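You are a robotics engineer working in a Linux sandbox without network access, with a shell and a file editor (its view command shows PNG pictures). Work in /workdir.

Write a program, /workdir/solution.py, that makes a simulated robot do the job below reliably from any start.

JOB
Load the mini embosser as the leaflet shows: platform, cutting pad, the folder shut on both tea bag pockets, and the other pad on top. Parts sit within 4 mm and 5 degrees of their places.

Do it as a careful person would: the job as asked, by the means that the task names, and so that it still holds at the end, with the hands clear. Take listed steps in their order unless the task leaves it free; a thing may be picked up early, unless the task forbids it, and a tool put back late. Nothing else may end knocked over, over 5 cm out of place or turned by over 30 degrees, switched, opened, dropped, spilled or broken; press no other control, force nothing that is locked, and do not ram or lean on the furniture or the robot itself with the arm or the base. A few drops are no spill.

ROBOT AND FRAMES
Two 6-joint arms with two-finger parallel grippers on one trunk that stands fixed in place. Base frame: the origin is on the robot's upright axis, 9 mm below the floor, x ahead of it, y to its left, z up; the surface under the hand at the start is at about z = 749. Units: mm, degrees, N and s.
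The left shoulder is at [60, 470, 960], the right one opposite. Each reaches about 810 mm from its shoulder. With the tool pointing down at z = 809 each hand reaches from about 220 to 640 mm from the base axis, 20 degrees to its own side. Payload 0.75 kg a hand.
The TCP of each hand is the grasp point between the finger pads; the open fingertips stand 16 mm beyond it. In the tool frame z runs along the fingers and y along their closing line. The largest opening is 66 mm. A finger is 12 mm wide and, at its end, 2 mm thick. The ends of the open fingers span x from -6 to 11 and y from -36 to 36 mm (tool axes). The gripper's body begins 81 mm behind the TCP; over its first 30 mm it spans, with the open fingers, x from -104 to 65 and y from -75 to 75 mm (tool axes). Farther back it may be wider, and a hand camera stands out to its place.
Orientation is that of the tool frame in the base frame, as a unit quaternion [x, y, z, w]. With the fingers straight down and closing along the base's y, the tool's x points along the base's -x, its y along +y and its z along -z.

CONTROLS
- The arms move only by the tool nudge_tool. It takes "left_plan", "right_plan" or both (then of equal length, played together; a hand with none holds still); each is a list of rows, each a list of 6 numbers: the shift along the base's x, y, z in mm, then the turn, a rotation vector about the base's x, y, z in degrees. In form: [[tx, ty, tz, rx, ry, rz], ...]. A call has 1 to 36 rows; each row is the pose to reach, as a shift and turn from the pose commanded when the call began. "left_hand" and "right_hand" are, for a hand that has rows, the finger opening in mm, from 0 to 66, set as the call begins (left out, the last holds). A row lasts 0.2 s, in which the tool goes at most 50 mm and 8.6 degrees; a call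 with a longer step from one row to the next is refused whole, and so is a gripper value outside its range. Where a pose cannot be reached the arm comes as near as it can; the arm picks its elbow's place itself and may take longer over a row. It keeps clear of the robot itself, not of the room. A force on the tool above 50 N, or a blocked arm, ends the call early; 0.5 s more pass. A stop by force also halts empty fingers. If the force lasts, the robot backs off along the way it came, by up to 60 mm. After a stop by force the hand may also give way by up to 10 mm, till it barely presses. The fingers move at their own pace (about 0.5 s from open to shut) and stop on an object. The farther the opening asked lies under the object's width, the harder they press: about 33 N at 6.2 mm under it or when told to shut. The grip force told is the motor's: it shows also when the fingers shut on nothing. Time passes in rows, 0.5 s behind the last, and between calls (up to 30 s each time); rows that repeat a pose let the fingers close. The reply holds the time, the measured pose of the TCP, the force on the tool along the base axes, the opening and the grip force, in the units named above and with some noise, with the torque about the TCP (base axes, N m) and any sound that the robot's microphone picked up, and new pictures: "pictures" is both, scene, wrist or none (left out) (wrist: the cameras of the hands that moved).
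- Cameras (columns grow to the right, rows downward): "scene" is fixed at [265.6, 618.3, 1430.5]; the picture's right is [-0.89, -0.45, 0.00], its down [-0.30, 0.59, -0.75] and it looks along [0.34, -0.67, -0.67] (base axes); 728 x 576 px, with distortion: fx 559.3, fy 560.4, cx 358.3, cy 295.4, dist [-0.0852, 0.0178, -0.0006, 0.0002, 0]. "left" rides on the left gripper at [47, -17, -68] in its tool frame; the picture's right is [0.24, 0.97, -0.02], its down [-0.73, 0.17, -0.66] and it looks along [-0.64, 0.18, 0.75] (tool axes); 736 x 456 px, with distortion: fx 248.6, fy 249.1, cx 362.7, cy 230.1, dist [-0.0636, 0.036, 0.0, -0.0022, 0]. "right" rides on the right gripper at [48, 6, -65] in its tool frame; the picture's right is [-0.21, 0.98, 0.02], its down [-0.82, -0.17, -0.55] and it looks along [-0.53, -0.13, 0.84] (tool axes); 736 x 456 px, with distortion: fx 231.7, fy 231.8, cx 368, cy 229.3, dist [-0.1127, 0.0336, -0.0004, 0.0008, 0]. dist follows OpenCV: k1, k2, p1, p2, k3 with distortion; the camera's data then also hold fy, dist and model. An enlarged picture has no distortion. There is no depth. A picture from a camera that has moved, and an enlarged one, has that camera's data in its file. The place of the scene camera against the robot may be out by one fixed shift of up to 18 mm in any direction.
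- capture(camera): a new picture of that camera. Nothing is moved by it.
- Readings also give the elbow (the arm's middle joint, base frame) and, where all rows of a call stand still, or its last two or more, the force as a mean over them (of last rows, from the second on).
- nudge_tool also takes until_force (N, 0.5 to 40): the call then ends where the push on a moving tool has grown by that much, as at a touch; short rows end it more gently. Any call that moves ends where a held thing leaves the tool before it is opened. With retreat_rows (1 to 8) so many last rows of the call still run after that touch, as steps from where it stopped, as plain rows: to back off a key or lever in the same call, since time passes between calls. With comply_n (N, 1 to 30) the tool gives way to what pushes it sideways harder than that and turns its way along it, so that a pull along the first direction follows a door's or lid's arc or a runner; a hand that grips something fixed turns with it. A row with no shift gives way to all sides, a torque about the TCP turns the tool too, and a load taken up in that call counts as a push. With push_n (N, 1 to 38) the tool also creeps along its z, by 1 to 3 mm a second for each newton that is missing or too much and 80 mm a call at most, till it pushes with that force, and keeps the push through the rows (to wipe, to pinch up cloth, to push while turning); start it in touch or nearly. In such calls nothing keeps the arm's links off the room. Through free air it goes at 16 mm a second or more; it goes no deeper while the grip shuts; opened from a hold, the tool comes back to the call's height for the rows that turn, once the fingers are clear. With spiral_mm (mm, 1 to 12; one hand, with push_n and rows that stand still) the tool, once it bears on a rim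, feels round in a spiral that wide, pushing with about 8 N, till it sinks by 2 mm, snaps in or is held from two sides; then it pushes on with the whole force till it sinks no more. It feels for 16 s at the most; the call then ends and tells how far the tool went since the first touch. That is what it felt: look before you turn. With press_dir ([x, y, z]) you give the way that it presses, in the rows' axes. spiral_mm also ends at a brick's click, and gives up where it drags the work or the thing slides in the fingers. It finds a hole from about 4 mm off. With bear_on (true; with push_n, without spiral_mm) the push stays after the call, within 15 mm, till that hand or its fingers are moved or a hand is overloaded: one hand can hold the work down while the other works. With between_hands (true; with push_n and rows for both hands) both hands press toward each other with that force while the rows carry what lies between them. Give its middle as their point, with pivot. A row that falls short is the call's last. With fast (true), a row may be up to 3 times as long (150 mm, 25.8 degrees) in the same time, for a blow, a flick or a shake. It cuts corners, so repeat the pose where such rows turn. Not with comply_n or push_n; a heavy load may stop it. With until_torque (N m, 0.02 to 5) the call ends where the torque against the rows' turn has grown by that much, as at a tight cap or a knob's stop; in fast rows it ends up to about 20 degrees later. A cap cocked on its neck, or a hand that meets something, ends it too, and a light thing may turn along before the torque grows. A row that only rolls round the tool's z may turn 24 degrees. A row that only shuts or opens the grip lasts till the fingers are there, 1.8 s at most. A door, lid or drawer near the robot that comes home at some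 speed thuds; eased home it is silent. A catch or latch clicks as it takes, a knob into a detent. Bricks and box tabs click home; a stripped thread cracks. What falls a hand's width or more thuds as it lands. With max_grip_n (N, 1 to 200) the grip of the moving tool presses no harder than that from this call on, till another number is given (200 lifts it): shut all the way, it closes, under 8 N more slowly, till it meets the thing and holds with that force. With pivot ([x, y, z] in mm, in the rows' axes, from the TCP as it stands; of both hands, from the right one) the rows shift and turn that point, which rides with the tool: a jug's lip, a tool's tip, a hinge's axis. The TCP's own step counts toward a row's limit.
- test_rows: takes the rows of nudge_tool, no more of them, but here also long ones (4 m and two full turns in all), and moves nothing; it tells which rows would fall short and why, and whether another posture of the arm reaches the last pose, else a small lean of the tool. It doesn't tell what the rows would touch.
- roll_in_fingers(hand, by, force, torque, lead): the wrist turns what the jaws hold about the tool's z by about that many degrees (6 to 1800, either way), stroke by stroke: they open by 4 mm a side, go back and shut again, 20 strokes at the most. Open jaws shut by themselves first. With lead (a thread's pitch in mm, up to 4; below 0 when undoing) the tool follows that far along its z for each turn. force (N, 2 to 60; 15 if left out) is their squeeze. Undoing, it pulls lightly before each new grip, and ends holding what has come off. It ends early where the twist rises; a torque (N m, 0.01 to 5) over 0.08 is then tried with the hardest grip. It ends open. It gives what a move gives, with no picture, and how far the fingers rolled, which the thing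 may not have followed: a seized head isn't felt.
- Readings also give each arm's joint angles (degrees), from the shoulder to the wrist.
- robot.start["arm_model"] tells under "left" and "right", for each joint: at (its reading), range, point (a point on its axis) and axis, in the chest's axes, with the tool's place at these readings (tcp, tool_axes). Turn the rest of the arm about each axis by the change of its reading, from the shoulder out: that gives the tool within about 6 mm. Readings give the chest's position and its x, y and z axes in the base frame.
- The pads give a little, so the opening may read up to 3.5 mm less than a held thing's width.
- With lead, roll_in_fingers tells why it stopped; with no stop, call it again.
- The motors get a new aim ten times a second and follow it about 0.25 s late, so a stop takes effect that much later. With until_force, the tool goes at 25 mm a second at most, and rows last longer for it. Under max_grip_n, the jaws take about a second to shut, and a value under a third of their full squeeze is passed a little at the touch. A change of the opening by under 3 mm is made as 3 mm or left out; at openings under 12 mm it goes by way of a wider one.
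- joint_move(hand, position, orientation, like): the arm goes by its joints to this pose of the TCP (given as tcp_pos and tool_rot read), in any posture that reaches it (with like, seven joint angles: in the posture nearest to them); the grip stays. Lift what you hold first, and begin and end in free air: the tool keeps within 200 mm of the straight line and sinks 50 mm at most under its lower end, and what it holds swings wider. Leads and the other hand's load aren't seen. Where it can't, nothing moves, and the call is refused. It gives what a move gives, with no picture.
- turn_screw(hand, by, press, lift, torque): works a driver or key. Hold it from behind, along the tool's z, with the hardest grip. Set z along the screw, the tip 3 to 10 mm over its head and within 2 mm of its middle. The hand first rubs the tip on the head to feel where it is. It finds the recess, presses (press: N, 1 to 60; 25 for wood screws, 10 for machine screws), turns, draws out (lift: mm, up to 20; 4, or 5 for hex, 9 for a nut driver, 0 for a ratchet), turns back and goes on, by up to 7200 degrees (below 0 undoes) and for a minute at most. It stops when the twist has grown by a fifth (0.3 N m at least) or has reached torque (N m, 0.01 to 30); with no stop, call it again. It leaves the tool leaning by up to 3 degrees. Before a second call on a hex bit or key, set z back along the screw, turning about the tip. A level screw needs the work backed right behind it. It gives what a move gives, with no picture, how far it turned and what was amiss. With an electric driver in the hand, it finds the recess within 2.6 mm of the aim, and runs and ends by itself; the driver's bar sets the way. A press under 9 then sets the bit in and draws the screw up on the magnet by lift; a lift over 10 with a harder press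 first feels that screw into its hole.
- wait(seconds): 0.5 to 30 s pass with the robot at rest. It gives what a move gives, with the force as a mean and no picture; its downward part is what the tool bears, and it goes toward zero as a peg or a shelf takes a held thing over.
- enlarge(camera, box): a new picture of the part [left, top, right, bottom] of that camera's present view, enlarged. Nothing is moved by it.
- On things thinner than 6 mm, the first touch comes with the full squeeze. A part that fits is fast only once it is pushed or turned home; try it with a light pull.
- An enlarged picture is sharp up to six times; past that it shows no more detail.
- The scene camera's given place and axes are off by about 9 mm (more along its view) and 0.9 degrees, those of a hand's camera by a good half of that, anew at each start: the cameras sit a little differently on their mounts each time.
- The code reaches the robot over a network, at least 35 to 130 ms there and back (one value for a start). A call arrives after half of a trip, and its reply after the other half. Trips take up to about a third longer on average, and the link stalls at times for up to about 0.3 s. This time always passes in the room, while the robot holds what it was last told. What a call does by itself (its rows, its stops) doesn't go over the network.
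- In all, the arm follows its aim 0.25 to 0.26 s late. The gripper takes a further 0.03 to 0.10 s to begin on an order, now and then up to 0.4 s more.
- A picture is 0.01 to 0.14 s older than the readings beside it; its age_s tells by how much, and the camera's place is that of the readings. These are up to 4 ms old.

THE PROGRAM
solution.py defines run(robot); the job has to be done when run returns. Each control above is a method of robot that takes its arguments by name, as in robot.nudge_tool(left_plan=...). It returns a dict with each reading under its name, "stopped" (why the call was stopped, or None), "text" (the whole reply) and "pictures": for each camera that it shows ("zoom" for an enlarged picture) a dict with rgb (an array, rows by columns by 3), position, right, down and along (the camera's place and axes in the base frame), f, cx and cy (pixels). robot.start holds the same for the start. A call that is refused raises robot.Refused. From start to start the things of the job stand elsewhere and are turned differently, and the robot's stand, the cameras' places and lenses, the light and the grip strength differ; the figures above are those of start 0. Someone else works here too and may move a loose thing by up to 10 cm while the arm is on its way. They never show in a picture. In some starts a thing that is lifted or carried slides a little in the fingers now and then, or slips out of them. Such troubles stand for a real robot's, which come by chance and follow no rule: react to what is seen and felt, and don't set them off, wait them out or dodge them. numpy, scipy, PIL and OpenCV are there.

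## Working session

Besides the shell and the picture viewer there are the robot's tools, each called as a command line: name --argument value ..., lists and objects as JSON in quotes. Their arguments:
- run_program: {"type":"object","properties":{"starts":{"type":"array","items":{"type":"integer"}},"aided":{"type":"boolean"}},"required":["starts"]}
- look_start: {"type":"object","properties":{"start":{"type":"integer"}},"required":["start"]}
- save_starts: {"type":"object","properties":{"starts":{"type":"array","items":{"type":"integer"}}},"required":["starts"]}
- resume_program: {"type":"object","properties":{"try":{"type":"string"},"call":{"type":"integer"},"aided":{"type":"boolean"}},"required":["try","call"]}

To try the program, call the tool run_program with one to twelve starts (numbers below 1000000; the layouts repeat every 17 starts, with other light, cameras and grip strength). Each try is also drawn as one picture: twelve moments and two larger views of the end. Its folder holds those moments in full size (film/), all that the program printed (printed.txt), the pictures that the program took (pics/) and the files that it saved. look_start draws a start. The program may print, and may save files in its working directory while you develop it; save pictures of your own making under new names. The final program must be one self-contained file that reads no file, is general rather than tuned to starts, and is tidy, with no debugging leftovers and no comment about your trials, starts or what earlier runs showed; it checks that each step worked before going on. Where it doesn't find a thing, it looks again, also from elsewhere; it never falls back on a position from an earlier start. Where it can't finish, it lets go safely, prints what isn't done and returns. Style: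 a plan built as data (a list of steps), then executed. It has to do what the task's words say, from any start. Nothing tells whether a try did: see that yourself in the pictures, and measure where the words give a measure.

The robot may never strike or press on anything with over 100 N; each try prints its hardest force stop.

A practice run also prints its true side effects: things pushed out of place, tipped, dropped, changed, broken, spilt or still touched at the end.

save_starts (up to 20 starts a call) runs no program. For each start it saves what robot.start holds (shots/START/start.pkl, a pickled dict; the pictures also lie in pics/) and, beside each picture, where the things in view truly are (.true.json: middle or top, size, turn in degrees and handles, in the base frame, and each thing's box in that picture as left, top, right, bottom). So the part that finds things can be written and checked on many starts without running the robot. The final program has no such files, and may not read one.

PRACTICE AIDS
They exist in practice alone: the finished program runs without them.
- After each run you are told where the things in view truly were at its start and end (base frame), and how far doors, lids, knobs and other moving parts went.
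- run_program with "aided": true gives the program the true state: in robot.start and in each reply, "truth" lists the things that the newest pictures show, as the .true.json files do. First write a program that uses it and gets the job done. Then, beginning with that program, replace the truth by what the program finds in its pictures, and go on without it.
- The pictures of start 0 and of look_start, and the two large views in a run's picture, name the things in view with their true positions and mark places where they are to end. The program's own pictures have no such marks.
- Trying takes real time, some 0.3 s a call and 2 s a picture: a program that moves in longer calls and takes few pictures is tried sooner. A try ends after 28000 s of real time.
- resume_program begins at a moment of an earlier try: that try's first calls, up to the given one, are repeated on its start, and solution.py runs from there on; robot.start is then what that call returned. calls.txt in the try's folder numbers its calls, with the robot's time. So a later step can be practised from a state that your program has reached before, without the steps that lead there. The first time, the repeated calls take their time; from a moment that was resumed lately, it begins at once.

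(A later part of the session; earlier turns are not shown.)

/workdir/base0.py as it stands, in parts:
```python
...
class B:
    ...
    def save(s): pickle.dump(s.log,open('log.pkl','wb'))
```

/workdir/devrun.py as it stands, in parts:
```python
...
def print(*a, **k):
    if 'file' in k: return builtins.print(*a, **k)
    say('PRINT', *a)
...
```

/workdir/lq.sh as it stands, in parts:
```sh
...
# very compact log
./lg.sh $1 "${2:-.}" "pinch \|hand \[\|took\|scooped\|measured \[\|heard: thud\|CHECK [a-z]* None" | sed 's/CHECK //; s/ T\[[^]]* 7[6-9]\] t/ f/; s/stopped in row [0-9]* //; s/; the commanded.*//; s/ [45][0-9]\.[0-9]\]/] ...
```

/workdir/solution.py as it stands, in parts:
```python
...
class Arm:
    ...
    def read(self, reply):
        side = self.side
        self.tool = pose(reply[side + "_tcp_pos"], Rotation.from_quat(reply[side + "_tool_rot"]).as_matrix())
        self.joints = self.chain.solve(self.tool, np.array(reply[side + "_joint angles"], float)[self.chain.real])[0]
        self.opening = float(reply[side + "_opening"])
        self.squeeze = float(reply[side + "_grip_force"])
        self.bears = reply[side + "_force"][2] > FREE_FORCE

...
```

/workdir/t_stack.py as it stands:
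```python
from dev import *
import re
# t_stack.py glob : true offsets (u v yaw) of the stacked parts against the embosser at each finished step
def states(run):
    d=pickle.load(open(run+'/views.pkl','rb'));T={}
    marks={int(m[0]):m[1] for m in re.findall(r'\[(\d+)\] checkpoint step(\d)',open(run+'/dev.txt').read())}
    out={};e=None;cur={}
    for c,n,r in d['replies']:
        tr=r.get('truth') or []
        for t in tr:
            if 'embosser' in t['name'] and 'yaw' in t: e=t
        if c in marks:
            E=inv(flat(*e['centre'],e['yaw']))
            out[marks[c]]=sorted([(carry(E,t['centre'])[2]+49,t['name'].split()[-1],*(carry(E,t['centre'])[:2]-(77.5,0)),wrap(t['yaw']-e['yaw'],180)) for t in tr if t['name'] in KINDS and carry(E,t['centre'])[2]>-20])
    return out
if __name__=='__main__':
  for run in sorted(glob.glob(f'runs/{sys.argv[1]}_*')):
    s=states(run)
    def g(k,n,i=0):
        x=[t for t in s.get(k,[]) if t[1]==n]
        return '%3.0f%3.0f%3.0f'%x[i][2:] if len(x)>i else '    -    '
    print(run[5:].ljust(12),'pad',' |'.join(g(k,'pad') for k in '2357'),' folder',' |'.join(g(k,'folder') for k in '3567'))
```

run_program --starts '[153,154,155,156,157,158,159,160,161,162,197,164]'

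```text
start 153: the program ran to its end; ended at 716 s after 315 calls; force stops 0; side effects: none; picture: runs/104_start153/film.png
truly, at the start (base frame, mm): mini platform middle [603.0, -328.0, 768.0], turned 96.0 degrees; mini cutting pad middle [505.0, -263.0, 772.0], turned -89.0 degrees; mini embossing folder middle [374.0, 188.0, 774.0], turned 93.0 degrees; small tea bag pocket middle [384.0, 29.0, 771.0], turned -83.0 degrees; small tea bag pocket middle [387.0, -86.0, 771.0], turned -91.0 degrees; mini cutting pad middle [402.0, -266.0, 772.0], turned -88.0 degrees; mini folder flap middle [317.0, 185.0, 774.0], turned to 180.0 degrees (shut 0.0, open 180.0); mini crank middle [548.0, 50.0, 827.0], turned to -0.0 degrees (shut 0.0, open 360.0); mini embosser middle [570.0, 21.0, 810.0], turned -88.0 degrees; mini roller middle [569.0, 44.0, 780.0], turned to -0.0 degrees (shut 0.0, open 360.0); grey project board middle [496.0, -43.0, 761.0], turned -88.0 degrees
truly, at the end (base frame, mm): mini platform middle [571.0, -57.0, 798.0], turned -89.0 degrees; mini cutting pad middle [572.0, -56.0, 806.0], turned -89.0 degrees; mini embossing folder middle [570.0, -56.0, 808.0], turned -88.0 degrees; small tea bag pocket middle [570.0, -25.0, 810.0], turned -91.0 degrees; small tea bag pocket middle [573.0, -85.0, 810.0], turned -88.0 degrees; mini cutting pad middle [571.0, -55.0, 815.0], turned -88.0 degrees; mini folder flap middle [570.0, -56.0, 812.0], turned to -0.0 degrees (shut 0.0, open 180.0); grey project board middle [496.0, -43.0, 761.0], turned -88.0 degrees; mini crank middle [548.0, 50.0, 827.0], turned to -0.3 degrees (shut 0.0, open 360.0); mini embosser middle [570.0, 21.0, 810.0], turned -88.0 degrees
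truly, parts that move: mini folder flap turns from 0 (shut) to 180 (open) degrees: 180 at the start, -0 to 180 on the way, -0 at the end; mini crank turns from 0 (shut) to 360 (open) degrees: -0 at the start, -0.3 to -0 on the way, -0.3 at the end; mini roller turns from 0 (shut) to 360 (open) degrees: -0 at the start, -0.3 to -0 on the way, -0.3 at the end
the platform on the embosser's bed: the right arm did not get there: stopped in row 10 (right hand): the held thing left the tool; the commanded pose is now the measured one
the other pad on top: the right arm did not get there: stopped in row 6 (right hand): the held thing left the tool; the commanded pose is now the measured one
the other pad on top: the right arm did not get there: stopped in row 5 (right hand): the held thing left the tool; the commanded pose is now the measured one

start 154: the program ran to its end; ended at 550 s after 239 calls; force stops 0; side effects: none; picture: runs/104_start154/film.png
truly, at the start (base frame, mm): mini platform middle [488.0, -397.0, 752.0], turned -93.0 degrees; mini cutting pad middle [387.0, -361.0, 757.0], turned -94.0 degrees; mini embossing folder middle [292.0, 102.0, 758.0], turned -89.0 degrees; small tea bag pocket middle [291.0, -60.0, 756.0], turned -88.0 degrees; small tea bag pocket middle [284.0, -175.0, 756.0], turned -96.0 degrees; mini cutting pad middle [284.0, -355.0, 757.0], turned -92.0 degrees; mini crank middle [455.0, -53.0, 811.0], turned to -0.0 degrees (shut 0.0, open 360.0); mini folder flap middle [349.0, 103.0, 758.0], turned to 180.0 degrees (shut 0.0, open 180.0); mini embosser middle [475.0, -83.0, 794.0], turned -93.0 degrees; grey project board middle [396.0, -141.0, 745.0], turned -93.0 degrees; mini roller middle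 [476.0, -61.0, 764.0], turned to -0.0 degrees (shut 0.0, open 360.0); leaflet middle [700.0, -87.0, 866.0], turned -103.0 degrees
truly, at the end (base frame, mm): mini platform middle [470.0, -160.0, 782.0], turned -94.0 degrees; mini cutting pad middle [471.0, -161.0, 790.0], turned -93.0 degrees; mini embossing folder middle [469.0, -160.0, 793.0], turned -93.0 degrees; small tea bag pocket middle [472.0, -129.0, 794.0], turned -93.0 degrees; small tea bag pocket middle [468.0, -190.0, 794.0], turned -91.0 degrees; mini cutting pad middle [470.0, -163.0, 799.0], turned -93.0 degrees; mini folder flap middle [469.0, -160.0, 796.0], turned to -0.0 degrees (shut 0.0, open 180.0); grey project board middle [396.0, -141.0, 745.0], turned -93.0 degrees; mini crank middle [455.0, -53.0, 811.0], turned to -0.2 degrees (shut 0.0, open 360.0); mini embosser middle [475.0, -83.0, 794.0], turned -93.0 degrees; mini roller middle [476.0, -61.0, 764.0], turned to -0.2 degrees (shut 0.0, open 360.0)
truly, parts that move: mini crank turns from 0 (shut) to 360 (open) degrees: -0 at the start, -0.2 to -0 on the way, -0.2 at the end; mini folder flap turns from 0 (shut) to 180 (open) degrees: 180 at the start, -0 to 180 on the way, -0 at the end; mini roller turns from 0 (shut) to 360 (open) degrees: -0 at the start, -0.2 to -0 on the way, -0.2 at the end

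start 155: the program ran to its end; ended at 659 s after 296 calls; force stops 0; side effects: none; picture: runs/104_start155/film.png
truly, at the start (base frame, mm): mini platform middle [612.0, -231.0, 758.0], turned 86.0 degrees; mini cutting pad middle [499.0, -275.0, 763.0], turned -84.0 degrees; mini embossing folder middle [332.0, 167.0, 764.0], turned 94.0 degrees; small tea bag pocket middle [353.0, 5.0, 762.0], turned -78.0 degrees; small tea bag pocket middle [366.0, -110.0, 762.0], turned -86.0 degrees; mini cutting pad middle [397.0, -287.0, 763.0], turned -82.0 degrees; mini folder flap middle [275.0, 163.0, 764.0], turned to 180.0 degrees (shut 0.0, open 180.0); mini crank middle [514.0, 40.0, 818.0], turned to -0.0 degrees (shut 0.0, open 360.0); mini embosser middle [538.0, 13.0, 800.0], turned -83.0 degrees; grey project board middle [471.0, -57.0, 751.0], turned -83.0 degrees
truly, at the end (base frame, mm): mini platform middle [548.0, -63.0, 788.0], turned -84.0 degrees; mini cutting pad middle [548.0, -64.0, 796.0], turned -83.0 degrees; mini embossing folder middle [546.0, -64.0, 799.0], turned -83.0 degrees; small tea bag pocket middle [545.0, -33.0, 801.0], turned -83.0 degrees; small tea bag pocket middle [550.0, -93.0, 801.0], turned -82.0 degrees; mini cutting pad middle [547.0, -65.0, 805.0], turned -83.0 degrees; mini folder flap middle [546.0, -64.0, 803.0], turned to -0.0 degrees (shut 0.0, open 180.0); grey project board middle [471.0, -57.0, 751.0], turned -83.0 degrees; mini crank middle [514.0, 40.0, 818.0], turned to -0.3 degrees (shut 0.0, open 360.0); mini embosser middle [538.0, 13.0, 800.0], turned -83.0 degrees; leaflet middle [745.0, -4.0, 872.0], turned -81.0 degrees
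truly, parts that move: mini folder flap turns from 0 (shut) to 180 (open) degrees: 180 at the start, -0 to 180 on the way, -0 at the end; mini crank turns from 0 (shut) to 360 (open) degrees: -0 at the start, -0.3 to -0 on the way, -0.3 at the end; mini roller turns from 0 (shut) to 360 (open) degrees: -0 at the start, -0.3 to -0 on the way, -0.3 at the end
the other pad on top: the right arm did not get there: stopped in row 7 (right hand): the held thing left the tool; the commanded pose is now the measured one
the other pad on top: the right arm did not get there: stopped in row 7 (right hand): the held thing left the tool; the commanded pose is now the measured one

start 156: the program ran to its end; ended at 626 s after 274 calls; force stops 0; side effects: none; picture: runs/104_start156/film.png
truly, at the start (base frame, mm): mini platform middle [569.0, -313.0, 755.0], turned 99.0 degrees; mini cutting pad middle [479.0, -320.0, 760.0], turned -88.0 degrees; mini embossing folder middle [339.0, 125.0, 761.0], turned 92.0 degrees; small tea bag pocket middle [349.0, -32.0, 759.0], turned -82.0 degrees; small tea bag pocket middle [356.0, -147.0, 759.0], turned -90.0 degrees; mini cutting pad middle [376.0, -326.0, 760.0], turned -86.0 degrees; mini folder flap middle [282.0, 123.0, 761.0], turned to 180.0 degrees (shut 0.0, open 180.0); mini crank middle [512.0, -6.0, 814.0], turned to -0.0 degrees (shut 0.0, open 360.0); mini embosser middle [535.0, -34.0, 797.0], turned -87.0 degrees; mini roller middle [533.0, -12.0, 767.0], turned to -0.0 degrees (shut 0.0, open 360.0); grey project board middle [463.0, -101.0, 748.0], turned -87.0 degrees
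truly, at the end (base frame, mm): mini platform middle [538.0, -113.0, 785.0], turned -87.0 degrees; mini cutting pad middle [539.0, -112.0, 793.0], turned -86.0 degrees; mini embossing folder middle [540.0, -113.0, 796.0], turned -88.0 degrees; small tea bag pocket middle [538.0, -81.0, 797.0], turned -86.0 degrees; small tea bag pocket middle [541.0, -143.0, 797.0], turned -87.0 degrees; mini cutting pad middle [539.0, -113.0, 802.0], turned -87.0 degrees; mini folder flap middle [540.0, -113.0, 799.0], turned to -0.0 degrees (shut 0.0, open 180.0); grey project board middle [463.0, -101.0, 748.0], turned -87.0 degrees; mini crank middle [512.0, -6.0, 814.0], turned to -0.2 degrees (shut 0.0, open 360.0); mini embosser middle [535.0, -34.0, 797.0], turned -87.0 degrees; mini roller middle [533.0, -12.0, 767.0], turned to -0.2 degrees (shut 0.0, open 360.0)
truly, parts that move: mini folder flap turns from 0 (shut) to 180 (open) degrees: 180 at the start, -0 to 180 on the way, -0 at the end; mini crank turns from 0 (shut) to 360 (open) degrees: -0 at the start, -0.2 to -0 on the way, -0.2 at the end; mini roller turns from 0 (shut) to 360 (open) degrees: -0 at the start, -0.2 to -0 on the way, -0.2 at the end
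the platform on the embosser's bed: the platform is no longer where it was

start 157: the program ran to its end; ended at 612 s after 241 calls; force stops 0; side effects: none; picture: runs/104_start157/film.png
truly, at the start (base frame, mm): mini platform middle [594.0, -383.0, 761.0], turned -80.0 degrees; mini cutting pad middle [471.0, -317.0, 766.0], turned -90.0 degrees; mini embossing folder middle [346.0, 137.0, 767.0], turned 103.0 degrees; small tea bag pocket middle [352.0, -24.0, 765.0], turned -84.0 degrees; small tea bag pocket middle [354.0, -139.0, 765.0], turned -92.0 degrees; mini cutting pad middle [368.0, -319.0, 766.0], turned -88.0 degrees; mini folder flap middle [291.0, 124.0, 767.0], turned to 180.0 degrees (shut 0.0, open 180.0); mini crank middle [515.0, -4.0, 820.0], turned to -0.0 degrees (shut 0.0, open 360.0); mini embosser middle [537.0, -33.0, 803.0], turned -89.0 degrees; grey project board middle [463.0, -97.0, 754.0], turned -89.0 degrees
truly, at the end (base frame, mm): mini platform middle [539.0, -113.0, 791.0], turned -89.0 degrees; mini cutting pad middle [539.0, -112.0, 799.0], turned -89.0 degrees; mini embossing folder middle [539.0, -112.0, 802.0], turned -90.0 degrees; small tea bag pocket middle [540.0, -142.0, 803.0], turned -91.0 degrees; small tea bag pocket middle [540.0, -81.0, 803.0], turned -91.0 degrees; mini cutting pad middle [538.0, -113.0, 808.0], turned -88.0 degrees; mini folder flap middle [539.0, -112.0, 805.0], turned to -0.0 degrees (shut 0.0, open 180.0); grey project board middle [463.0, -100.0, 754.0], turned -89.0 degrees; mini crank middle [515.0, -7.0, 820.0], turned to -0.3 degrees (shut 0.0, open 360.0); mini embosser middle [537.0, -35.0, 803.0], turned -89.0 degrees; leaflet middle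 [769.0, -89.0, 875.0], turned -96.0 degrees
truly, parts that move: mini folder flap turns from 0 (shut) to 180 (open) degrees: 180 at the start, -0 to 180 on the way, -0 at the end; mini crank turns from 0 (shut) to 360 (open) degrees: -0 at the start, -0.3 to -0 on the way, -0.3 at the end; mini roller turns from 0 (shut) to 360 (open) degrees: -0 at the start, -0.3 to -0 on the way, -0.3 at the end
the open folder on the pad: the left arm did not get there: stopped in row 6 (left hand): the held thing left the tool; the commanded pose is now the measured one

start 158: the program ran to its end; ended at 647 s after 276 calls; force stops 0; side effects: none; picture: runs/104_start158/film.png
truly, at the start (base frame, mm): mini platform middle [443.0, -326.0, 750.0], turned -95.0 degrees; mini cutting pad middle [364.0, -317.0, 754.0], turned -93.0 degrees; mini embossing folder middle [259.0, 142.0, 756.0], turned -92.0 degrees; small tea bag pocket middle [260.0, -18.0, 753.0], turned -87.0 degrees; small tea bag pocket middle [257.0, -133.0, 753.0], turned -95.0 degrees; mini cutting pad middle [261.0, -314.0, 754.0], turned -91.0 degrees; mini crank middle [425.0, -7.0, 809.0], turned to -0.0 degrees (shut 0.0, open 360.0); mini folder flap middle [316.0, 140.0, 756.0], turned to 180.0 degrees (shut 0.0, open 180.0); mini embosser middle [445.0, -37.0, 792.0], turned -92.0 degrees; mini roller middle [445.0, -14.0, 762.0], turned to -0.0 degrees (shut 0.0, open 360.0); grey project board middle [368.0, -97.0, 743.0], turned -92.0 degrees; leaflet middle [664.0, -143.0, 863.0], turned -90.0 degrees
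truly, at the end (base frame, mm): mini platform middle [442.0, -114.0, 780.0], turned -91.0 degrees; mini cutting pad middle [442.0, -114.0, 788.0], turned -92.0 degrees; mini embossing folder middle [442.0, -114.0, 790.0], turned -92.0 degrees; small tea bag pocket middle [444.0, -82.0, 792.0], turned -90.0 degrees; small tea bag pocket middle [442.0, -145.0, 792.0], turned -91.0 degrees; mini cutting pad middle [442.0, -114.0, 797.0], turned -92.0 degrees; mini folder flap middle [442.0, -114.0, 794.0], turned to -0.0 degrees (shut 0.0, open 180.0); grey project board middle [368.0, -97.0, 743.0], turned -92.0 degrees; mini crank middle [425.0, -7.0, 809.0], turned to -0.2 degrees (shut 0.0, open 360.0); mini embosser middle [445.0, -37.0, 792.0], turned -92.0 degrees; mini roller middle [445.0, -14.0, 762.0], turned to -0.2 degrees (shut 0.0, open 360.0); leaflet middle [664.0, -143.0, 863.0], turned -90.0 degrees
truly, parts that move: mini crank turns from 0 (shut) to 360 (open) degrees: -0 at the start, -0.2 to -0 on the way, -0.2 at the end; mini folder flap turns from 0 (shut) to 180 (open) degrees: 180 at the start, -0 to 180 on the way, -0 at the end; mini roller turns from 0 (shut) to 360 (open) degrees: -0 at the start, -0.2 to -0 on the way, -0.2 at the end
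the other pad on top: the right arm did not get there: stopped in row 8 (right hand): the held thing left the tool; the commanded pose is now the measured one
the other pad on top: the right arm did not get there: out of reach
the other pad on top: the cutting pad is no longer where it was
the other pad on top: the right arm did not get there: out of reach

start 159: the program ran to its end; ended at 519 s after 220 calls; force stops 0; side effects: none; picture: runs/104_start159/film.png
truly, at the start (base frame, mm): mini platform middle [502.0, -410.0, 758.0], turned 81.0 degrees; mini cutting pad middle [417.0, -393.0, 763.0], turned -97.0 degrees; mini embossing folder middle [351.0, 73.0, 764.0], turned 84.0 degrees; small tea bag pocket middle [336.0, -88.0, 762.0], turned -91.0 degrees; small tea bag pocket middle [324.0, -202.0, 762.0], turned -99.0 degrees; mini cutting pad middle [315.0, -382.0, 763.0], turned -95.0 degrees; mini folder flap middle [295.0, 78.0, 764.0], turned to 180.0 degrees (shut 0.0, open 180.0); mini crank middle [501.0, -88.0, 817.0], turned to -0.0 degrees (shut 0.0, open 360.0); mini embosser middle [518.0, -120.0, 800.0], turned -96.0 degrees; mini roller middle [521.0, -97.0, 770.0], turned to -0.0 degrees (shut 0.0, open 360.0); grey project board middle [437.0, -174.0, 751.0], turned -96.0 degrees
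truly, at the end (base frame, mm): mini platform middle [511.0, -196.0, 788.0], turned -96.0 degrees; mini cutting pad middle [510.0, -197.0, 805.0], turned -96.0 degrees; mini embossing folder middle [510.0, -197.0, 799.0], turned -96.0 degrees; small tea bag pocket middle [514.0, -163.0, 800.0], turned -94.0 degrees; small tea bag pocket middle [507.0, -225.0, 800.0], turned -97.0 degrees; mini cutting pad middle [511.0, -197.0, 796.0], turned -96.0 degrees; mini folder flap middle [510.0, -197.0, 802.0], turned to -0.0 degrees (shut 0.0, open 180.0); grey project board middle [437.0, -174.0, 751.0], turned -96.0 degrees; mini crank middle [501.0, -88.0, 817.0], turned to -0.2 degrees (shut 0.0, open 360.0); mini embosser middle [518.0, -120.0, 800.0], turned -96.0 degrees; mini roller middle [521.0, -97.0, 770.0], turned to -0.2 degrees (shut 0.0, open 360.0)
truly, parts that move: mini folder flap turns from 0 (shut) to 180 (open) degrees: 180 at the start, -0 to 180 on the way, -0 at the end; mini crank turns from 0 (shut) to 360 (open) degrees: -0 at the start, -0.2 to -0 on the way, -0.2 at the end; mini roller turns from 0 (shut) to 360 (open) degrees: -0 at the start, -0.2 to -0 on the way, -0.2 at the end

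start 160: the program ran to its end; ended at 556 s after 239 calls; force stops 0; side effects: none; picture: runs/104_start160/film.png
truly, at the start (base frame, mm): mini platform middle [566.0, -318.0, 758.0], turned 80.0 degrees; mini cutting pad middle [480.0, -308.0, 763.0], turned -93.0 degrees; mini embossing folder middle [379.0, 148.0, 765.0], turned 91.0 degrees; small tea bag pocket middle [378.0, -9.0, 762.0], turned -87.0 degrees; small tea bag pocket middle [374.0, -124.0, 762.0], turned -95.0 degrees; mini cutting pad middle [377.0, -304.0, 763.0], turned -91.0 degrees; mini folder flap middle [322.0, 147.0, 765.0], turned to 180.0 degrees (shut 0.0, open 180.0); mini crank middle [543.0, 2.0, 818.0], turned to -0.0 degrees (shut 0.0, open 360.0); grey project board middle [485.0, -88.0, 751.0], turned -92.0 degrees; mini embosser middle [563.0, -28.0, 800.0], turned -92.0 degrees; mini roller middle [563.0, -6.0, 771.0], turned to -0.0 degrees (shut 0.0, open 360.0)
truly, at the end (base frame, mm): mini platform middle [559.0, -107.0, 788.0], turned -92.0 degrees; mini cutting pad middle [559.0, -107.0, 796.0], turned -92.0 degrees; mini embossing folder middle [560.0, -105.0, 799.0], turned -93.0 degrees; small tea bag pocket middle [559.0, -135.0, 801.0], turned -91.0 degrees; small tea bag pocket middle [561.0, -74.0, 801.0], turned -92.0 degrees; mini cutting pad middle [560.0, -106.0, 805.0], turned -92.0 degrees; mini folder flap middle [560.0, -105.0, 803.0], turned to -0.0 degrees (shut 0.0, open 180.0); grey project board middle [485.0, -88.0, 751.0], turned -92.0 degrees; mini crank middle [543.0, 2.0, 818.0], turned to -0.2 degrees (shut 0.0, open 360.0); mini embosser middle [563.0, -28.0, 800.0], turned -92.0 degrees
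truly, parts that move: mini folder flap turns from 0 (shut) to 180 (open) degrees: 180 at the start, -0 to 180 on the way, -0 at the end; mini crank turns from 0 (shut) to 360 (open) degrees: -0 at the start, -0.2 to -0 on the way, -0.2 at the end; mini roller turns from 0 (shut) to 360 (open) degrees: -0 at the start, -0.2 to -0 on the way, -0.2 at the end

start 161: the program ran to its end; ended at 648 s after 293 calls; force stops 0; side effects: none; picture: runs/104_start161/film.png
truly, at the start (base frame, mm): mini platform middle [656.0, -372.0, 762.0], turned -68.0 degrees; mini cutting pad middle [506.0, -302.0, 767.0], turned -89.0 degrees; mini embossing folder middle [368.0, 149.0, 769.0], turned -102.0 degrees; small tea bag pocket middle [383.0, -11.0, 766.0], turned -83.0 degrees; small tea bag pocket middle [387.0, -126.0, 766.0], turned -91.0 degrees; mini cutting pad middle [403.0, -306.0, 767.0], turned -87.0 degrees; mini folder flap middle [424.0, 137.0, 769.0], turned to 180.0 degrees (shut 0.0, open 180.0); mini crank middle [546.0, 11.0, 822.0], turned to -0.0 degrees (shut 0.0, open 360.0); mini embosser middle [568.0, -18.0, 805.0], turned -88.0 degrees; mini roller middle [567.0, 5.0, 775.0], turned to -0.0 degrees (shut 0.0, open 360.0); grey project board middle [495.0, -82.0, 756.0], turned -88.0 degrees
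truly, at the end (base frame, mm): mini platform middle [572.0, -95.0, 792.0], turned -88.0 degrees; mini cutting pad middle [571.0, -94.0, 801.0], turned -87.0 degrees; mini embossing folder middle [568.0, -97.0, 803.0], turned -88.0 degrees; small tea bag pocket middle [573.0, -126.0, 805.0], turned -91.0 degrees; small tea bag pocket middle [569.0, -65.0, 805.0], turned -86.0 degrees; mini cutting pad middle [570.0, -96.0, 809.0], turned -88.0 degrees; mini folder flap middle [568.0, -97.0, 807.0], turned to -0.0 degrees (shut 0.0, open 180.0); grey project board middle [495.0, -82.0, 756.0], turned -88.0 degrees; mini crank middle [546.0, 11.0, 822.0], turned to -0.3 degrees (shut 0.0, open 360.0); mini embosser middle [568.0, -18.0, 805.0], turned -88.0 degrees; leaflet middle [809.0, -63.0, 876.0], turned -84.0 degrees
truly, parts that move: mini folder flap turns from 0 (shut) to 180 (open) degrees: 180 at the start, -0 to 180 on the way, -0 at the end; mini crank turns from 0 (shut) to 360 (open) degrees: -0 at the start, -0.3 to -0 on the way, -0.3 at the end; mini roller turns from 0 (shut) to 360 (open) degrees: -0 at the start, -0.3 to -0 on the way, -0.3 at the end

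start 162: the program ran to its end; ended at 594 s after 242 calls; force stops 0; side effects: none; picture: runs/104_start162/film.png
truly, at the start (base frame, mm): mini platform middle [518.0, -455.0, 760.0], turned -59.0 degrees; mini cutting pad middle [405.0, -338.0, 765.0], turned -97.0 degrees; mini embossing folder middle [333.0, 125.0, 767.0], turned -99.0 degrees; small tea bag pocket middle [323.0, -33.0, 764.0], turned -91.0 degrees; small tea bag pocket middle [312.0, -147.0, 764.0], turned -99.0 degrees; mini cutting pad middle [303.0, -327.0, 765.0], turned -95.0 degrees; mini crank middle [488.0, -33.0, 820.0], turned to -0.0 degrees (shut 0.0, open 360.0); mini folder flap middle [389.0, 116.0, 767.0], turned to 180.0 degrees (shut 0.0, open 180.0); mini embosser middle [506.0, -64.0, 803.0], turned -96.0 degrees; mini roller middle [508.0, -42.0, 773.0], turned to -0.0 degrees (shut 0.0, open 360.0); grey project board middle [425.0, -119.0, 754.0], turned -96.0 degrees; leaflet middle [732.0, -68.0, 874.0], turned -88.0 degrees
truly, at the end (base frame, mm): mini platform middle [498.0, -141.0, 790.0], turned -96.0 degrees; mini cutting pad middle [498.0, -141.0, 807.0], turned -96.0 degrees; mini embossing folder middle [498.0, -141.0, 801.0], turned -98.0 degrees; small tea bag pocket middle [503.0, -107.0, 803.0], turned -93.0 degrees; small tea bag pocket middle [494.0, -170.0, 803.0], turned -94.0 degrees; mini cutting pad middle [498.0, -142.0, 799.0], turned -96.0 degrees; mini folder flap middle [498.0, -141.0, 805.0], turned to -0.0 degrees (shut 0.0, open 180.0); grey project board middle [425.0, -119.0, 754.0], turned -96.0 degrees; mini crank middle [488.0, -33.0, 820.0], turned to -0.3 degrees (shut 0.0, open 360.0); mini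 embosser middle [506.0, -64.0, 803.0], turned -96.0 degrees
truly, parts that move: mini crank turns from 0 (shut) to 360 (open) degrees: -0 at the start, -0.3 to -0 on the way, -0.3 at the end; mini folder flap turns from 0 (shut) to 180 (open) degrees: 180 at the start, -0 to 180 on the way, -0 at the end; mini roller turns from 0 (shut) to 360 (open) degrees: -0 at the start, -0.3 to -0 on the way, -0.3 at the end
the open folder on the pad: the right hand does not hold the folder

start 197: the program ran to its end; ended at 587 s after 238 calls; force stops 0; side effects: none; picture: runs/104_start197/film.png
truly, at the start (base frame, mm): mini platform middle [619.0, -229.0, 758.0], turned 84.0 degrees; mini cutting pad middle [526.0, -232.0, 763.0], turned -86.0 degrees; mini embossing folder middle [374.0, 211.0, 765.0], turned 86.0 degrees; small tea bag pocket middle [389.0, 53.0, 762.0], turned -80.0 degrees; small tea bag pocket middle [398.0, -62.0, 762.0], turned -88.0 degrees; mini cutting pad middle [423.0, -241.0, 763.0], turned -84.0 degrees; mini folder flap middle [317.0, 215.0, 765.0], turned to 180.0 degrees (shut 0.0, open 180.0); grey project board middle [505.0, -13.0, 751.0], turned -85.0 degrees; mini crank middle [551.0, 83.0, 818.0], turned to -0.0 degrees (shut 0.0, open 360.0); mini embosser middle [574.0, 55.0, 800.0], turned -85.0 degrees; mini roller middle [572.0, 78.0, 771.0], turned to -0.0 degrees (shut 0.0, open 360.0)
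truly, at the end (base frame, mm): mini platform middle [579.0, -23.0, 788.0], turned -85.0 degrees; mini cutting pad middle [579.0, -22.0, 805.0], turned -86.0 degrees; mini embossing folder middle [578.0, -21.0, 799.0], turned -85.0 degrees; small tea bag pocket middle [574.0, 11.0, 801.0], turned -84.0 degrees; small tea bag pocket middle [580.0, -52.0, 801.0], turned -84.0 degrees; mini cutting pad middle [580.0, -21.0, 796.0], turned -86.0 degrees; mini folder flap middle [578.0, -21.0, 803.0], turned to -0.0 degrees (shut 0.0, open 180.0); grey project board middle [503.0, -13.0, 751.0], turned -86.0 degrees; mini crank middle [550.0, 83.0, 818.0], turned to -0.3 degrees (shut 0.0, open 360.0); mini embosser middle [573.0, 56.0, 800.0], turned -86.0 degrees; leaflet middle [787.0, 131.0, 872.0], turned -89.0 degrees
truly, parts that move: mini folder flap turns from 0 (shut) to 180 (open) degrees: 180 at the start, -0 to 180 on the way, -0 at the end; mini crank turns from 0 (shut) to 360 (open) degrees: -0 at the start, -0.3 to -0 on the way, -0.3 at the end; mini roller turns from 0 (shut) to 360 (open) degrees: -0 at the start, -0.3 to -0 on the way, -0.3 at the end

start 164: the program ran to its end; ended at 514 s after 217 calls; force stops 0; side effects: none; picture: runs/104_start164/film.png
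truly, at the start (base frame, mm): mini platform middle [534.0, -356.0, 752.0], turned 89.0 degrees; mini cutting pad middle [450.0, -351.0, 757.0], turned -94.0 degrees; mini embossing folder middle [359.0, 108.0, 759.0], turned 96.0 degrees; small tea bag pocket middle [354.0, -50.0, 756.0], turned -88.0 degrees; small tea bag pocket middle [347.0, -165.0, 756.0], turned -96.0 degrees; mini cutting pad middle [347.0, -345.0, 757.0], turned -92.0 degrees; mini folder flap middle [303.0, 102.0, 759.0], turned to 180.0 degrees (shut 0.0, open 180.0); mini crank middle [519.0, -42.0, 812.0], turned to -0.0 degrees (shut 0.0, open 360.0); mini embosser middle [538.0, -73.0, 794.0], turned -93.0 degrees; mini roller middle [539.0, -50.0, 765.0], turned to -0.0 degrees (shut 0.0, open 360.0); grey project board middle [460.0, -131.0, 745.0], turned -93.0 degrees
truly, at the end (base frame, mm): mini platform middle [532.0, -151.0, 782.0], turned -93.0 degrees; mini cutting pad middle [534.0, -150.0, 799.0], turned -93.0 degrees; mini embossing folder middle [534.0, -151.0, 793.0], turned -94.0 degrees; small tea bag pocket middle [535.0, -119.0, 795.0], turned -92.0 degrees; small tea bag pocket middle [532.0, -183.0, 795.0], turned -92.0 degrees; mini cutting pad middle [534.0, -151.0, 790.0], turned -93.0 degrees; mini folder flap middle [534.0, -151.0, 797.0], turned to -0.0 degrees (shut 0.0, open 180.0); grey project board middle [460.0, -131.0, 745.0], turned -93.0 degrees; mini crank middle [519.0, -42.0, 812.0], turned to -0.2 degrees (shut 0.0, open 360.0); mini embosser middle [538.0, -73.0, 794.0], turned -93.0 degrees; leaflet middle [762.0, -123.0, 866.0], turned -101.0 degrees
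truly, parts that move: mini folder flap turns from 0 (shut) to 180 (open) degrees: 180 at the start, -0 to 180 on the way, -0 at the end; mini crank turns from 0 (shut) to 360 (open) degrees: -0 at the start, -0.2 to -0 on the way, -0.2 at the end; mini roller turns from 0 (shut) to 360 (open) degrees: -0 at the start, -0.2 to -0 on the way, -0.2 at the end
```

```bash
cd /workdir && cat > my/un.py <<'E'
import numpy as np,sys
# start: board, crank, embosser(x,y,z,yaw), then platform, pad, folder, pocket, pocket, pad (x,y,z,yaw)
D={
152:"411 -76|464 16|486 -13 803 -90|485 -92 791 -90|485 -91 799 -89|485 -91 801 -91|486 -60 803 -91|486 -123 803 -90|486 -91 808 -90",
153:"496 -43|548 50|570 21 810 -88|571 -57 798 -89|572 -56 806 -89|570 -56 808 -88|570 -25 810 -91|573 -85 810 -88|571 -55 815 -88",
154:"396 -141|455 -53|475 -83 794 -93|470 -160 782 -94|471 -161 790 -93|469 -160 793 -93|472 -129 794 -93|468 -190 794 -91|470 -163 799 -93",
155:"471 -57|514 40|538 13 800 -83|548 -63 788 -84|548 -64 796 -83|546 -64 799 -83|545 -33 801 -83|550 -93 801 -82|547 -65 805 -83",
156:"463 -101|512 -6|535 -34 797 -87|538 -113 785 -87|539 -112 793 -86|540 -113 796 -88|538 -81 797 -86|541 -143 797 -87|539 -113 802 -87",
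157:"463 -100|515 -7|537 -35 803 -89|539 -113 791 -89|539 -112 799 -89|539 -112 802 -90|540 -142 803 -91|540 -81 803 -91|538 -113 808 -88",
158:"368 -97|425 -7|445 -37 792 -92|442 -114 780 -91|442 -114 788 -92|442 -114 790 -92|444 -82 792 -90|442 -145 792 -91|442 -114 797 -92",
159:"437 -174|501 -88|518 -120 800 -96|511 -196 788 -96|510 -197 805 -96|510 -197 799 -96|514 -163 800 -94|507 -225 800 -97|511 -197 796 -96",
160:"485 -88|543 2|563 -28 800 -92|559 -107 788 -92|559 -107 796 -92|560 -105 799 -93|559 -135 801 -91|561 -74 801 -92|560 -106 805 -92",
161:"495 -82|546 11|568 -18 805 -88|572 -95 792 -88|571 -94 801 -87|568 -97 803 -88|573 -126 805 -91|569 -65 805 -86|570 -96 809 -88",
162:"425 -119|488 -33|506 -64 803 -96|498 -141 790 -96|498 -141 807 -96|498 -141 801 -98|503 -107 803 -93|494 -170 803 -94|498 -142 799 -96",
197:"503 -13|550 83|573 56 800 -86|579 -23 788 -85|579 -22 805 -86|578 -21 799 -85|574 11 801 -84|580 -52 801 -84|580 -21 796 -86",
164:"460 -131|519 -42|538 -73 794 -93|532 -151 782 -93|534 -150 799 -93|534 -151 793 -94|535 -119 795 -92|532 -183 795 -92|534 -151 790 -93",
}
exec(open('my/un2.py').read()) if __import__('os').path.exists('my/un2.py') else 0
for s,t in list(D.items())[int(sys.argv[1]) if len(sys.argv)>1 else 0:]:
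    b,c,e,*P=[np.array(x.split(),float) for x in t.split('|')]
    a=np.radians(e[3]); R=np.array([[np.cos(a),-np.sin(a)],[np.sin(a),np.cos(a)]])
    rel=[np.r_[(p[:2]-e[:2])@R-(77.5,0),p[2]-e[2],(p[3]-e[3]+180)%360-180] for p in P]
    pads=sorted([rel[1],rel[5]],key=lambda r:r[2]); po=sorted(rel[3:5],key=lambda r:r[0]); po[0][0]+=31.4; po[1][0]-=31.4
    L=[rel[0],pads[0],rel[2],*po,pads[1]]
    print(s,' '.join(f"{n}({r[0]:.1f} {r[1]:.1f} {r[3]:.0f})" for n,r in zip('pla pad fol in out top'.split(),L)),'z',[int(r[2]) for r in L],'worst %.1f mm %.0f deg'%(max(np.hypot(*r[:2]) for r in L),max(abs(r[3]) for r in L)))
E
python3 my/un.py; cp solution.py bak/final104.py; cp -r src bak/src104
```

```text
152 pla(1.5 -1.0 0) pad(0.5 -1.0 1) fol(0.5 -1.0 -1) in(0.9 -0.0 -1) out(1.1 -0.0 0) top(0.5 -0.0 0) z [-12, -4, -2, 0, 0, 5] worst 1.8 mm 1 deg
153 pla(0.5 -1.7 -1) pad(-0.5 -0.7 -1) fol(-0.5 -2.7 0) in(-0.1 -1.6 -3) out(-2.9 -0.7 0) top(-1.5 -1.7 0) z [-12, -4, -2, 0, 0, 5] worst 2.9 mm 3 deg
154 pla(-0.3 -1.0 -1) pad(0.6 0.1 0) fol(-0.3 -2.0 0) in(-0.0 -0.6 0) out(-1.7 -1.4 2) top(2.7 -0.8 0) z [-12, -4, -1, 0, 0, 5] worst 2.8 mm 2 deg
155 pla(-0.8 0.7 -1) pad(0.1 0.5 0) fol(-0.1 -1.4 0) in(0.4 1.3 0) out(-2.2 -1.0 1) top(1.0 -0.6 0) z [-12, -4, -1, 1, 1, 5] worst 2.4 mm 1 deg
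156 pla(1.5 -1.1 0) pad(0.6 -0.1 1) fol(1.7 0.9 -1) in(1.0 0.5 1) out(0.3 0.3 0) top(1.6 -0.1 0) z [-12, -4, -1, 0, 0, 5] worst 1.9 mm 1 deg
157 pla(0.5 0.6 0) pad(-0.5 0.7 0) fol(-0.5 0.7 -1) in(-0.1 2.2 -2) out(-1.9 1.1 -2) top(0.5 -0.4 1) z [-12, -4, -1, 0, 0, 5] worst 2.2 mm 2 deg
158 pla(-0.4 -0.3 1) pad(-0.4 -0.3 0) fol(-0.4 -0.3 0) in(-1.1 0.6 2) out(-0.9 0.8 1) top(-0.4 -0.3 0) z [-12, -4, -2, 0, 0, 5] worst 1.2 mm 2 deg
159 pla(-1.2 1.0 0) pad(-0.2 1.1 0) fol(-0.1 0.1 0) in(-2.9 0.5 2) out(-3.3 0.0 -1) top(-0.1 0.1 0) z [-12, -4, -1, 0, 0, 5] worst 3.3 mm 2 deg
160 pla(1.6 -1.2 0) pad(1.6 -1.2 0) fol(-0.4 -0.3 -1) in(-0.1 -0.4 0) out(-1.8 -0.3 1) top(0.6 -0.3 0) z [-12, -4, -1, 1, 1, 5] worst 2.0 mm 1 deg
161 pla(-0.4 1.3 0) pad(-1.4 0.3 1) fol(1.5 -2.8 0) in(0.9 -0.6 2) out(-0.8 1.2 -3) top(0.5 -0.7 0) z [-13, -4, -2, 0, 0, 4] worst 3.1 mm 3 deg
162 pla(-0.1 0.1 0) pad(0.9 0.2 0) fol(-0.1 0.1 -2) in(-3.0 1.5 3) out(-2.2 -0.9 2) top(-0.1 0.1 0) z [-13, -4, -2, 0, 0, 4] worst 3.4 mm 3 deg
197 pla(1.7 0.5 1) pad(-0.2 1.6 0) fol(-0.3 -0.4 1) in(-1.1 -2.1 2) out(-0.7 -0.6 2) top(0.7 0.5 0) z [-12, -4, -1, 1, 1, 5] worst 2.4 mm 2 deg
164 pla(0.7 -1.9 0) pad(0.6 0.1 0) fol(0.6 0.1 -1) in(-0.0 -0.6 1) out(1.3 -0.2 1) top(-0.4 0.0 0) z [-12, -4, -1, 1, 1, 5] worst 2.0 mm 1 deg
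```

```bash
cd /workdir && python3 - <<'E'
import glob
from PIL import Image,ImageDraw
ds=sorted(glob.glob('runs/104_*'))
M=Image.new('RGB',(1600,1020))
for i,d in enumerate(ds):
    fs=sorted(glob.glob(d+'/pics/*right*.png')+glob.glob(d+'/pics/*right*.jpg'))
    im=Image.open(fs[-1]).convert('RGB'); w,h=im.size
    im=im.crop((w//2-170,0,w//2+170,290)).resize((400,340),Image.LANCZOS); ImageDraw.Draw(im).text((5,5),d[-3:],fill='yellow'); M.paste(im,(i%4*400,i//4*340))
M.save('my/a.png')
E
```

```text
(no output)
```

View /workdir/my/a.png

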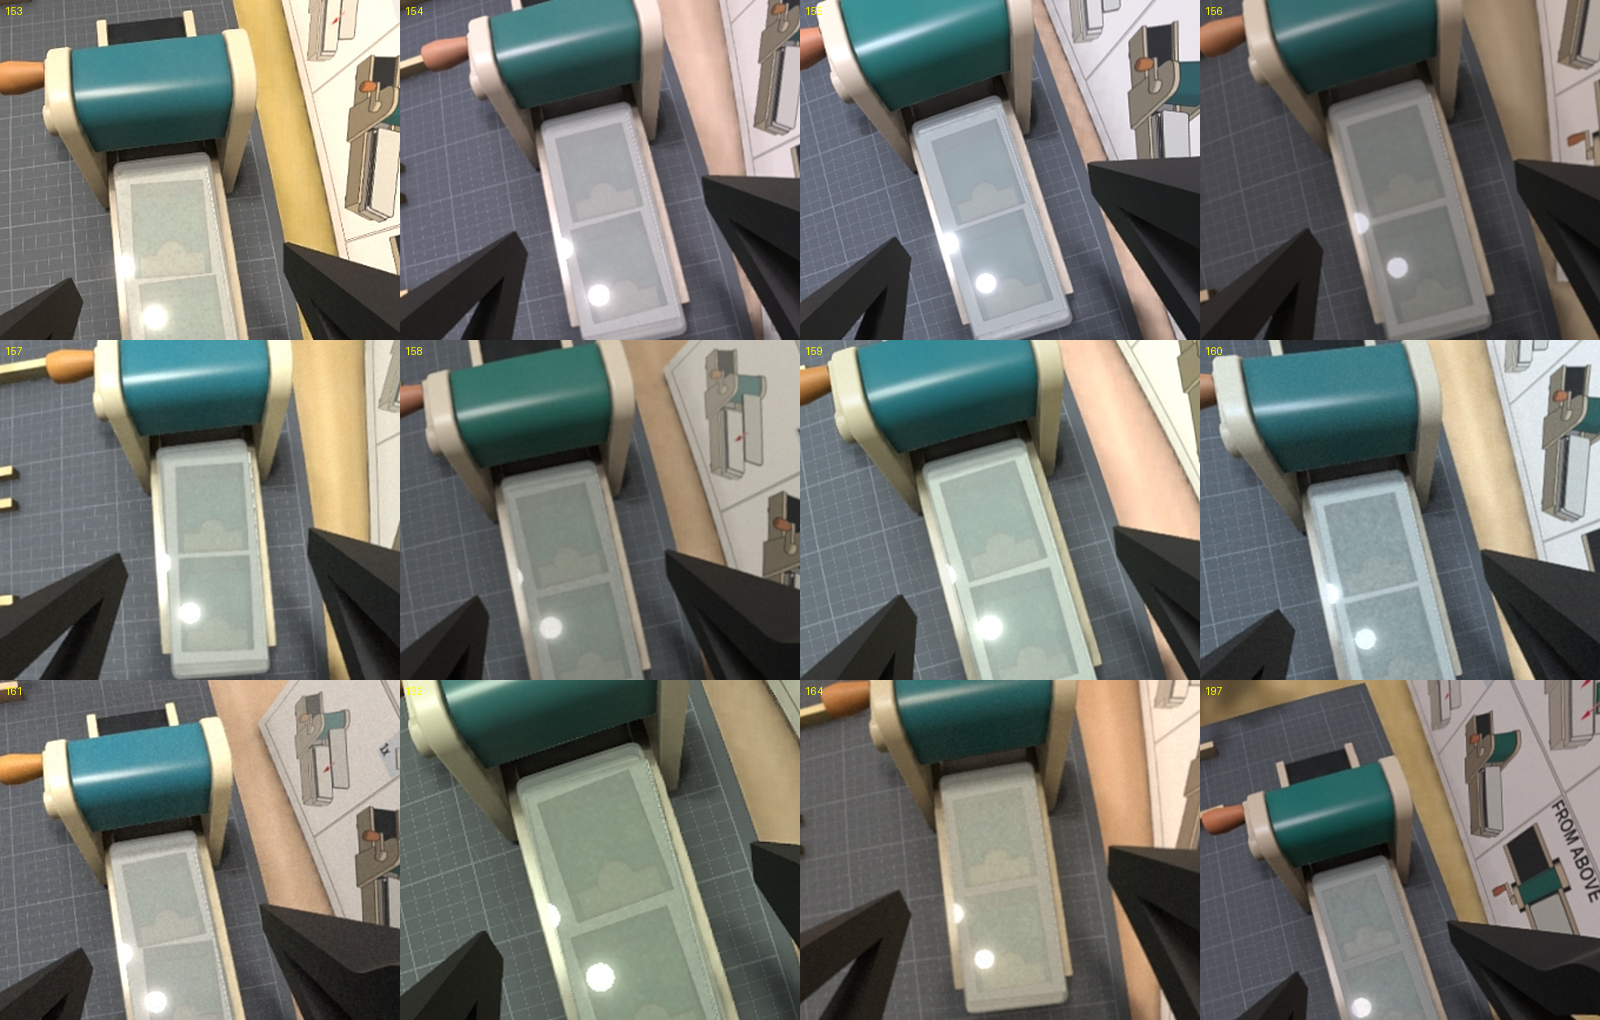

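```bash
cd /workdir && cat fin.py | head -40; for s in 5 6 7 8; do for r in 096 102; do python3 fin.py $r $s; done | python3 -c "
import sys,re,numpy as np
A=[]
for l in sys.stdin:
    f=re.findall(r'fol\(([^)]*)\)',l); p=re.findall(r'poc\(([^)]*)\)',l)
    if len(p)==2 and f:
        v=np.array([x.split()[:3] for x in f+p],float)
        if np.abs(v).max()<7: A.append(v.ravel())
A=np.array(A); print($s,len(A),'mean',A.mean(0).round(1),'sd',A.std(0).round(1))"; done
```

```text
from dev import *
import re
# fin.py RUN : final true offsets (u v yaw) of all parts, from the last aided reply
from t_stack import states
for run in sorted(glob.glob(f'runs/{sys.argv[1]}_*')):
    s=states(run)
    for k in sys.argv[2] if len(sys.argv)>2 else '8':
        x=s.get(k,[]);x=[(t[0],t[1],t[2]-31.4*np.sign(t[2])*(t[1]=="pocket"),*t[3:]) for t in x];w=max([norm(np.array(t[2:4])) for t in x]+[0])
        print(run[9:],k,' '.join('%s(%.0f %.0f %.0f)'%(t[1][:3],*t[2:]) for t in x).replace('-0 ','0 ').replace('-0)','0)'),'worst %.1f'%w)
5 23 mean [ 0.2 -0.9 -0.1 -0.3 -0.7  0.4 -1.1 -0.9  0.8] sd [0.9 0.9 0.5 1.  1.5 1.8 1.1 1.6 1.9]
6 23 mean [-0.3  0.3 -0.7 -0.8  0.8 -0.2 -1.4 -0.   0.2] sd [1.  1.3 0.7 1.2 2.1 1.8 1.2 1.7 2.1]
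7 23 mean [-0.4  0.  -0.5 -1.   0.8 -0.1 -1.4  0.1  0.4] sd [1.1 1.  0.8 1.3 1.9 1.7 1.1 1.7 2.1]
8 22 mean [-0.1 -0.5  0.1 -0.6 -0.1  0.4 -1.2 -0.2  0.8] sd [1.  0.7 1.3 1.1 1.3 1.5 0.8 1.3 1.5]
```

```bash
cd /workdir && for d in runs/102_*; do echo "$(basename $d): $(grep -c 'pushed' $d/dev.txt) pushes, $(grep -c 'slid' $d/dev.txt) drags, $(grep -c thud $d/dev.txt) thuds; $(grep PRINT $d/dev.txt | sed 's/.*PRINT //; s/stopped in row [0-9]* //; s/; the commanded.*//; s/the right arm did not get there: //' | cut -c1-90 | tr '\n' '|')"; done; grep -h "CHECK pocket" runs/102_*/dev.txt | cut -c1-100 | head -30
```

```text
102_start140: 2 pushes, 1 drags, 1 thuds; the platform on the embosser's bed: (right hand): the held thing left the tool|
102_start141: 2 pushes, 0 drags, 1 thuds; 
102_start142: 0 pushes, 1 drags, 1 thuds; the platform on the embosser's bed: (right hand): the held thing left the tool|the platform on the embosser's bed: the platform is no longer where it was|
102_start143: 2 pushes, 1 drags, 1 thuds; a cutting pad on the platform: the fingers do not hold the cutting pad|
102_start144: 0 pushes, 1 drags, 1 thuds; 
102_start145: 0 pushes, 1 drags, 1 thuds; 
102_start147: 0 pushes, 1 drags, 1 thuds; 
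102_start148: 0 pushes, 0 drags, 1 thuds; the platform on the embosser's bed: (right hand): the held thing left the tool|
102_start149: 5 pushes, 2 drags, 1 thuds; the platform on the embosser's bed: (right hand): the held thing left the tool|the platform on the embosser's bed: no platform is to be seen|the other pad on top: (right hand): the held thing left the tool|
102_start150: 0 pushes, 1 drags, 1 thuds; 
102_start151: 0 pushes, 2 drags, 1 thuds; a cutting pad on the platform: the fingers do not hold the cutting pad|
102_start180: 2 pushes, 3 drags, 1 thuds; a cutting pad on the platform: (right hand): the held thing left the tool|
[170] CHECK pocket [-15.5  75.6  49.7] 1.7 t0 TRUE[-17.  75.  49.] 2.0 t0  TRUE[ 16. 103.  78.]  t 8
[189] CHECK pocket [45.4 78.1 49.7] 2.2 t0 TRUE[45. 78. 49.] 2.0 t0  TRUE[ 16. 103.  78.]  t 84.9 
[115] CHECK pocket [-14.3  74.8  49.7] -4.0 t0 TRUE[-15.  75.  49.] -4.0 t0  TRUE[ 15. 105.  78.]  t
[136] CHECK pocket [46.1 73.7 49.7] 0.3 t0 TRUE[45. 74. 49.] 0.0 t0  TRUE[ 15. 105.  78.]  t 90.9 
[193] CHECK pocket [-17.7  75.5  49.6] -1.0 t0 TRUE[-17.  76.  49.] -1.0 t0  TRUE[ 15. 105.  78.]  t
[212] CHECK pocket [44.6 74.3 49.7] 0.8 t0 TRUE[45. 74. 49.] 1.0 t0  TRUE[ 15. 105.  78.]  t 90.6 
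[206] CHECK pocket [-17.   72.5  49.7] -0.1 t0 TRUE[-18.  72.  50.] 0.0 t0  TRUE[ 16. 106.  78.]  t 
[227] CHECK pocket [45.2 72.2 49.7] 2.6 t0 TRUE[44. 73. 50.] 2.0 t0  TRUE[ 16. 106.  78.]  t 92.5 
[169] CHECK pocket [-16.3  74.6  49.7] 1.1 t0 TRUE[-15.  75.  49.] 1.0 t0  TRUE[ 16. 105.  77.]  t 9
[189] CHECK pocket [45.7 75.9 49.7] 3.3 t0 TRUE[46. 75. 49.] 3.0 t0  TRUE[ 16. 105.  77.]  t 91.8 
[135] CHECK pocket [-15.8  74.7  49.7] -0.4 t0 TRUE[-16.  75.  49.] 0.0 t0  TRUE[ 14. 104.  77.]  t 
[154] CHECK pocket [46.2 73.3 49.7] -2.6 t0 TRUE[47. 73. 49.] -3.0 t0  TRUE[ 14. 104.  77.]  t 90.6 
[158] CHECK pocket [-16.5  72.6  49.7] 0.0 t0 TRUE[-17.  72.  50.] 0.0 t0  TRUE[ 16. 105.  78.]  t 9
[178] CHECK pocket [46.  72.9 49.7] 1.0 t0 TRUE[45. 72. 50.] 1.0 t0  TRUE[ 16. 105.  78.]  t 90.8 
[157] CHECK pocket [-17.1  74.5  49.7] 1.1 t0 TRUE[-18.  75.  50.] 1.0 t0  TRUE[ 15. 105.  78.]  t 9
[176] CHECK pocket [44.8 75.  49.7] 2.5 t0 TRUE[45. 74. 50.] 2.0 t0  TRUE[ 15. 105.  78.]  t 90.6 
[184] CHECK pocket [-13.2  74.5  49.6] 0.7 t0 TRUE[-14.  74.  50.] 0.0 t0  TRUE[ 17. 104.  78.]  t 8
[204] CHECK pocket [48.  74.9 49.6] -1.2 t0 TRUE[48. 75. 50.] -2.0 t0  TRUE[ 17. 103.  78.]  t 87.4 
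[160] CHECK pocket [-14.8  75.2  49.7] 1.8 t0 TRUE[-16.  75.  49.] 2.0 t0  TRUE[ 15. 105.  78.]  t 9
[180] CHECK pocket [46.1 75.1 49.7] 2.1 t0 TRUE[45. 75. 49.] 2.0 t0  TRUE[ 15. 105.  78.]  t 91.3 
[207] CHECK pocket [-16.1  72.4  49.7] 1.4 t0 TRUE[-16.  72.  50.] 1.0 t0  TRUE[ 15. 104.  78.]  t 9
[229] CHECK pocket [46.2 72.2 49.7] 2.3 t0 TRUE[47. 71. 50.] 2.0 t0  TRUE[ 15. 104.  78.]  t 91.8 
[213] CHECK pocket [-17.6  73.9  49.7] 2.5 t0 TRUE[-17.  73.  50.] 2.0 t0  TRUE[ 17. 104.  78.]  t 8
[272] CHECK pocket [45.1 74.3 49.7] 3.2 t0 TRUE[47. 73. 50.] 3.0 t0  TRUE[ 17. 104.  78.]  t 88.1 
```

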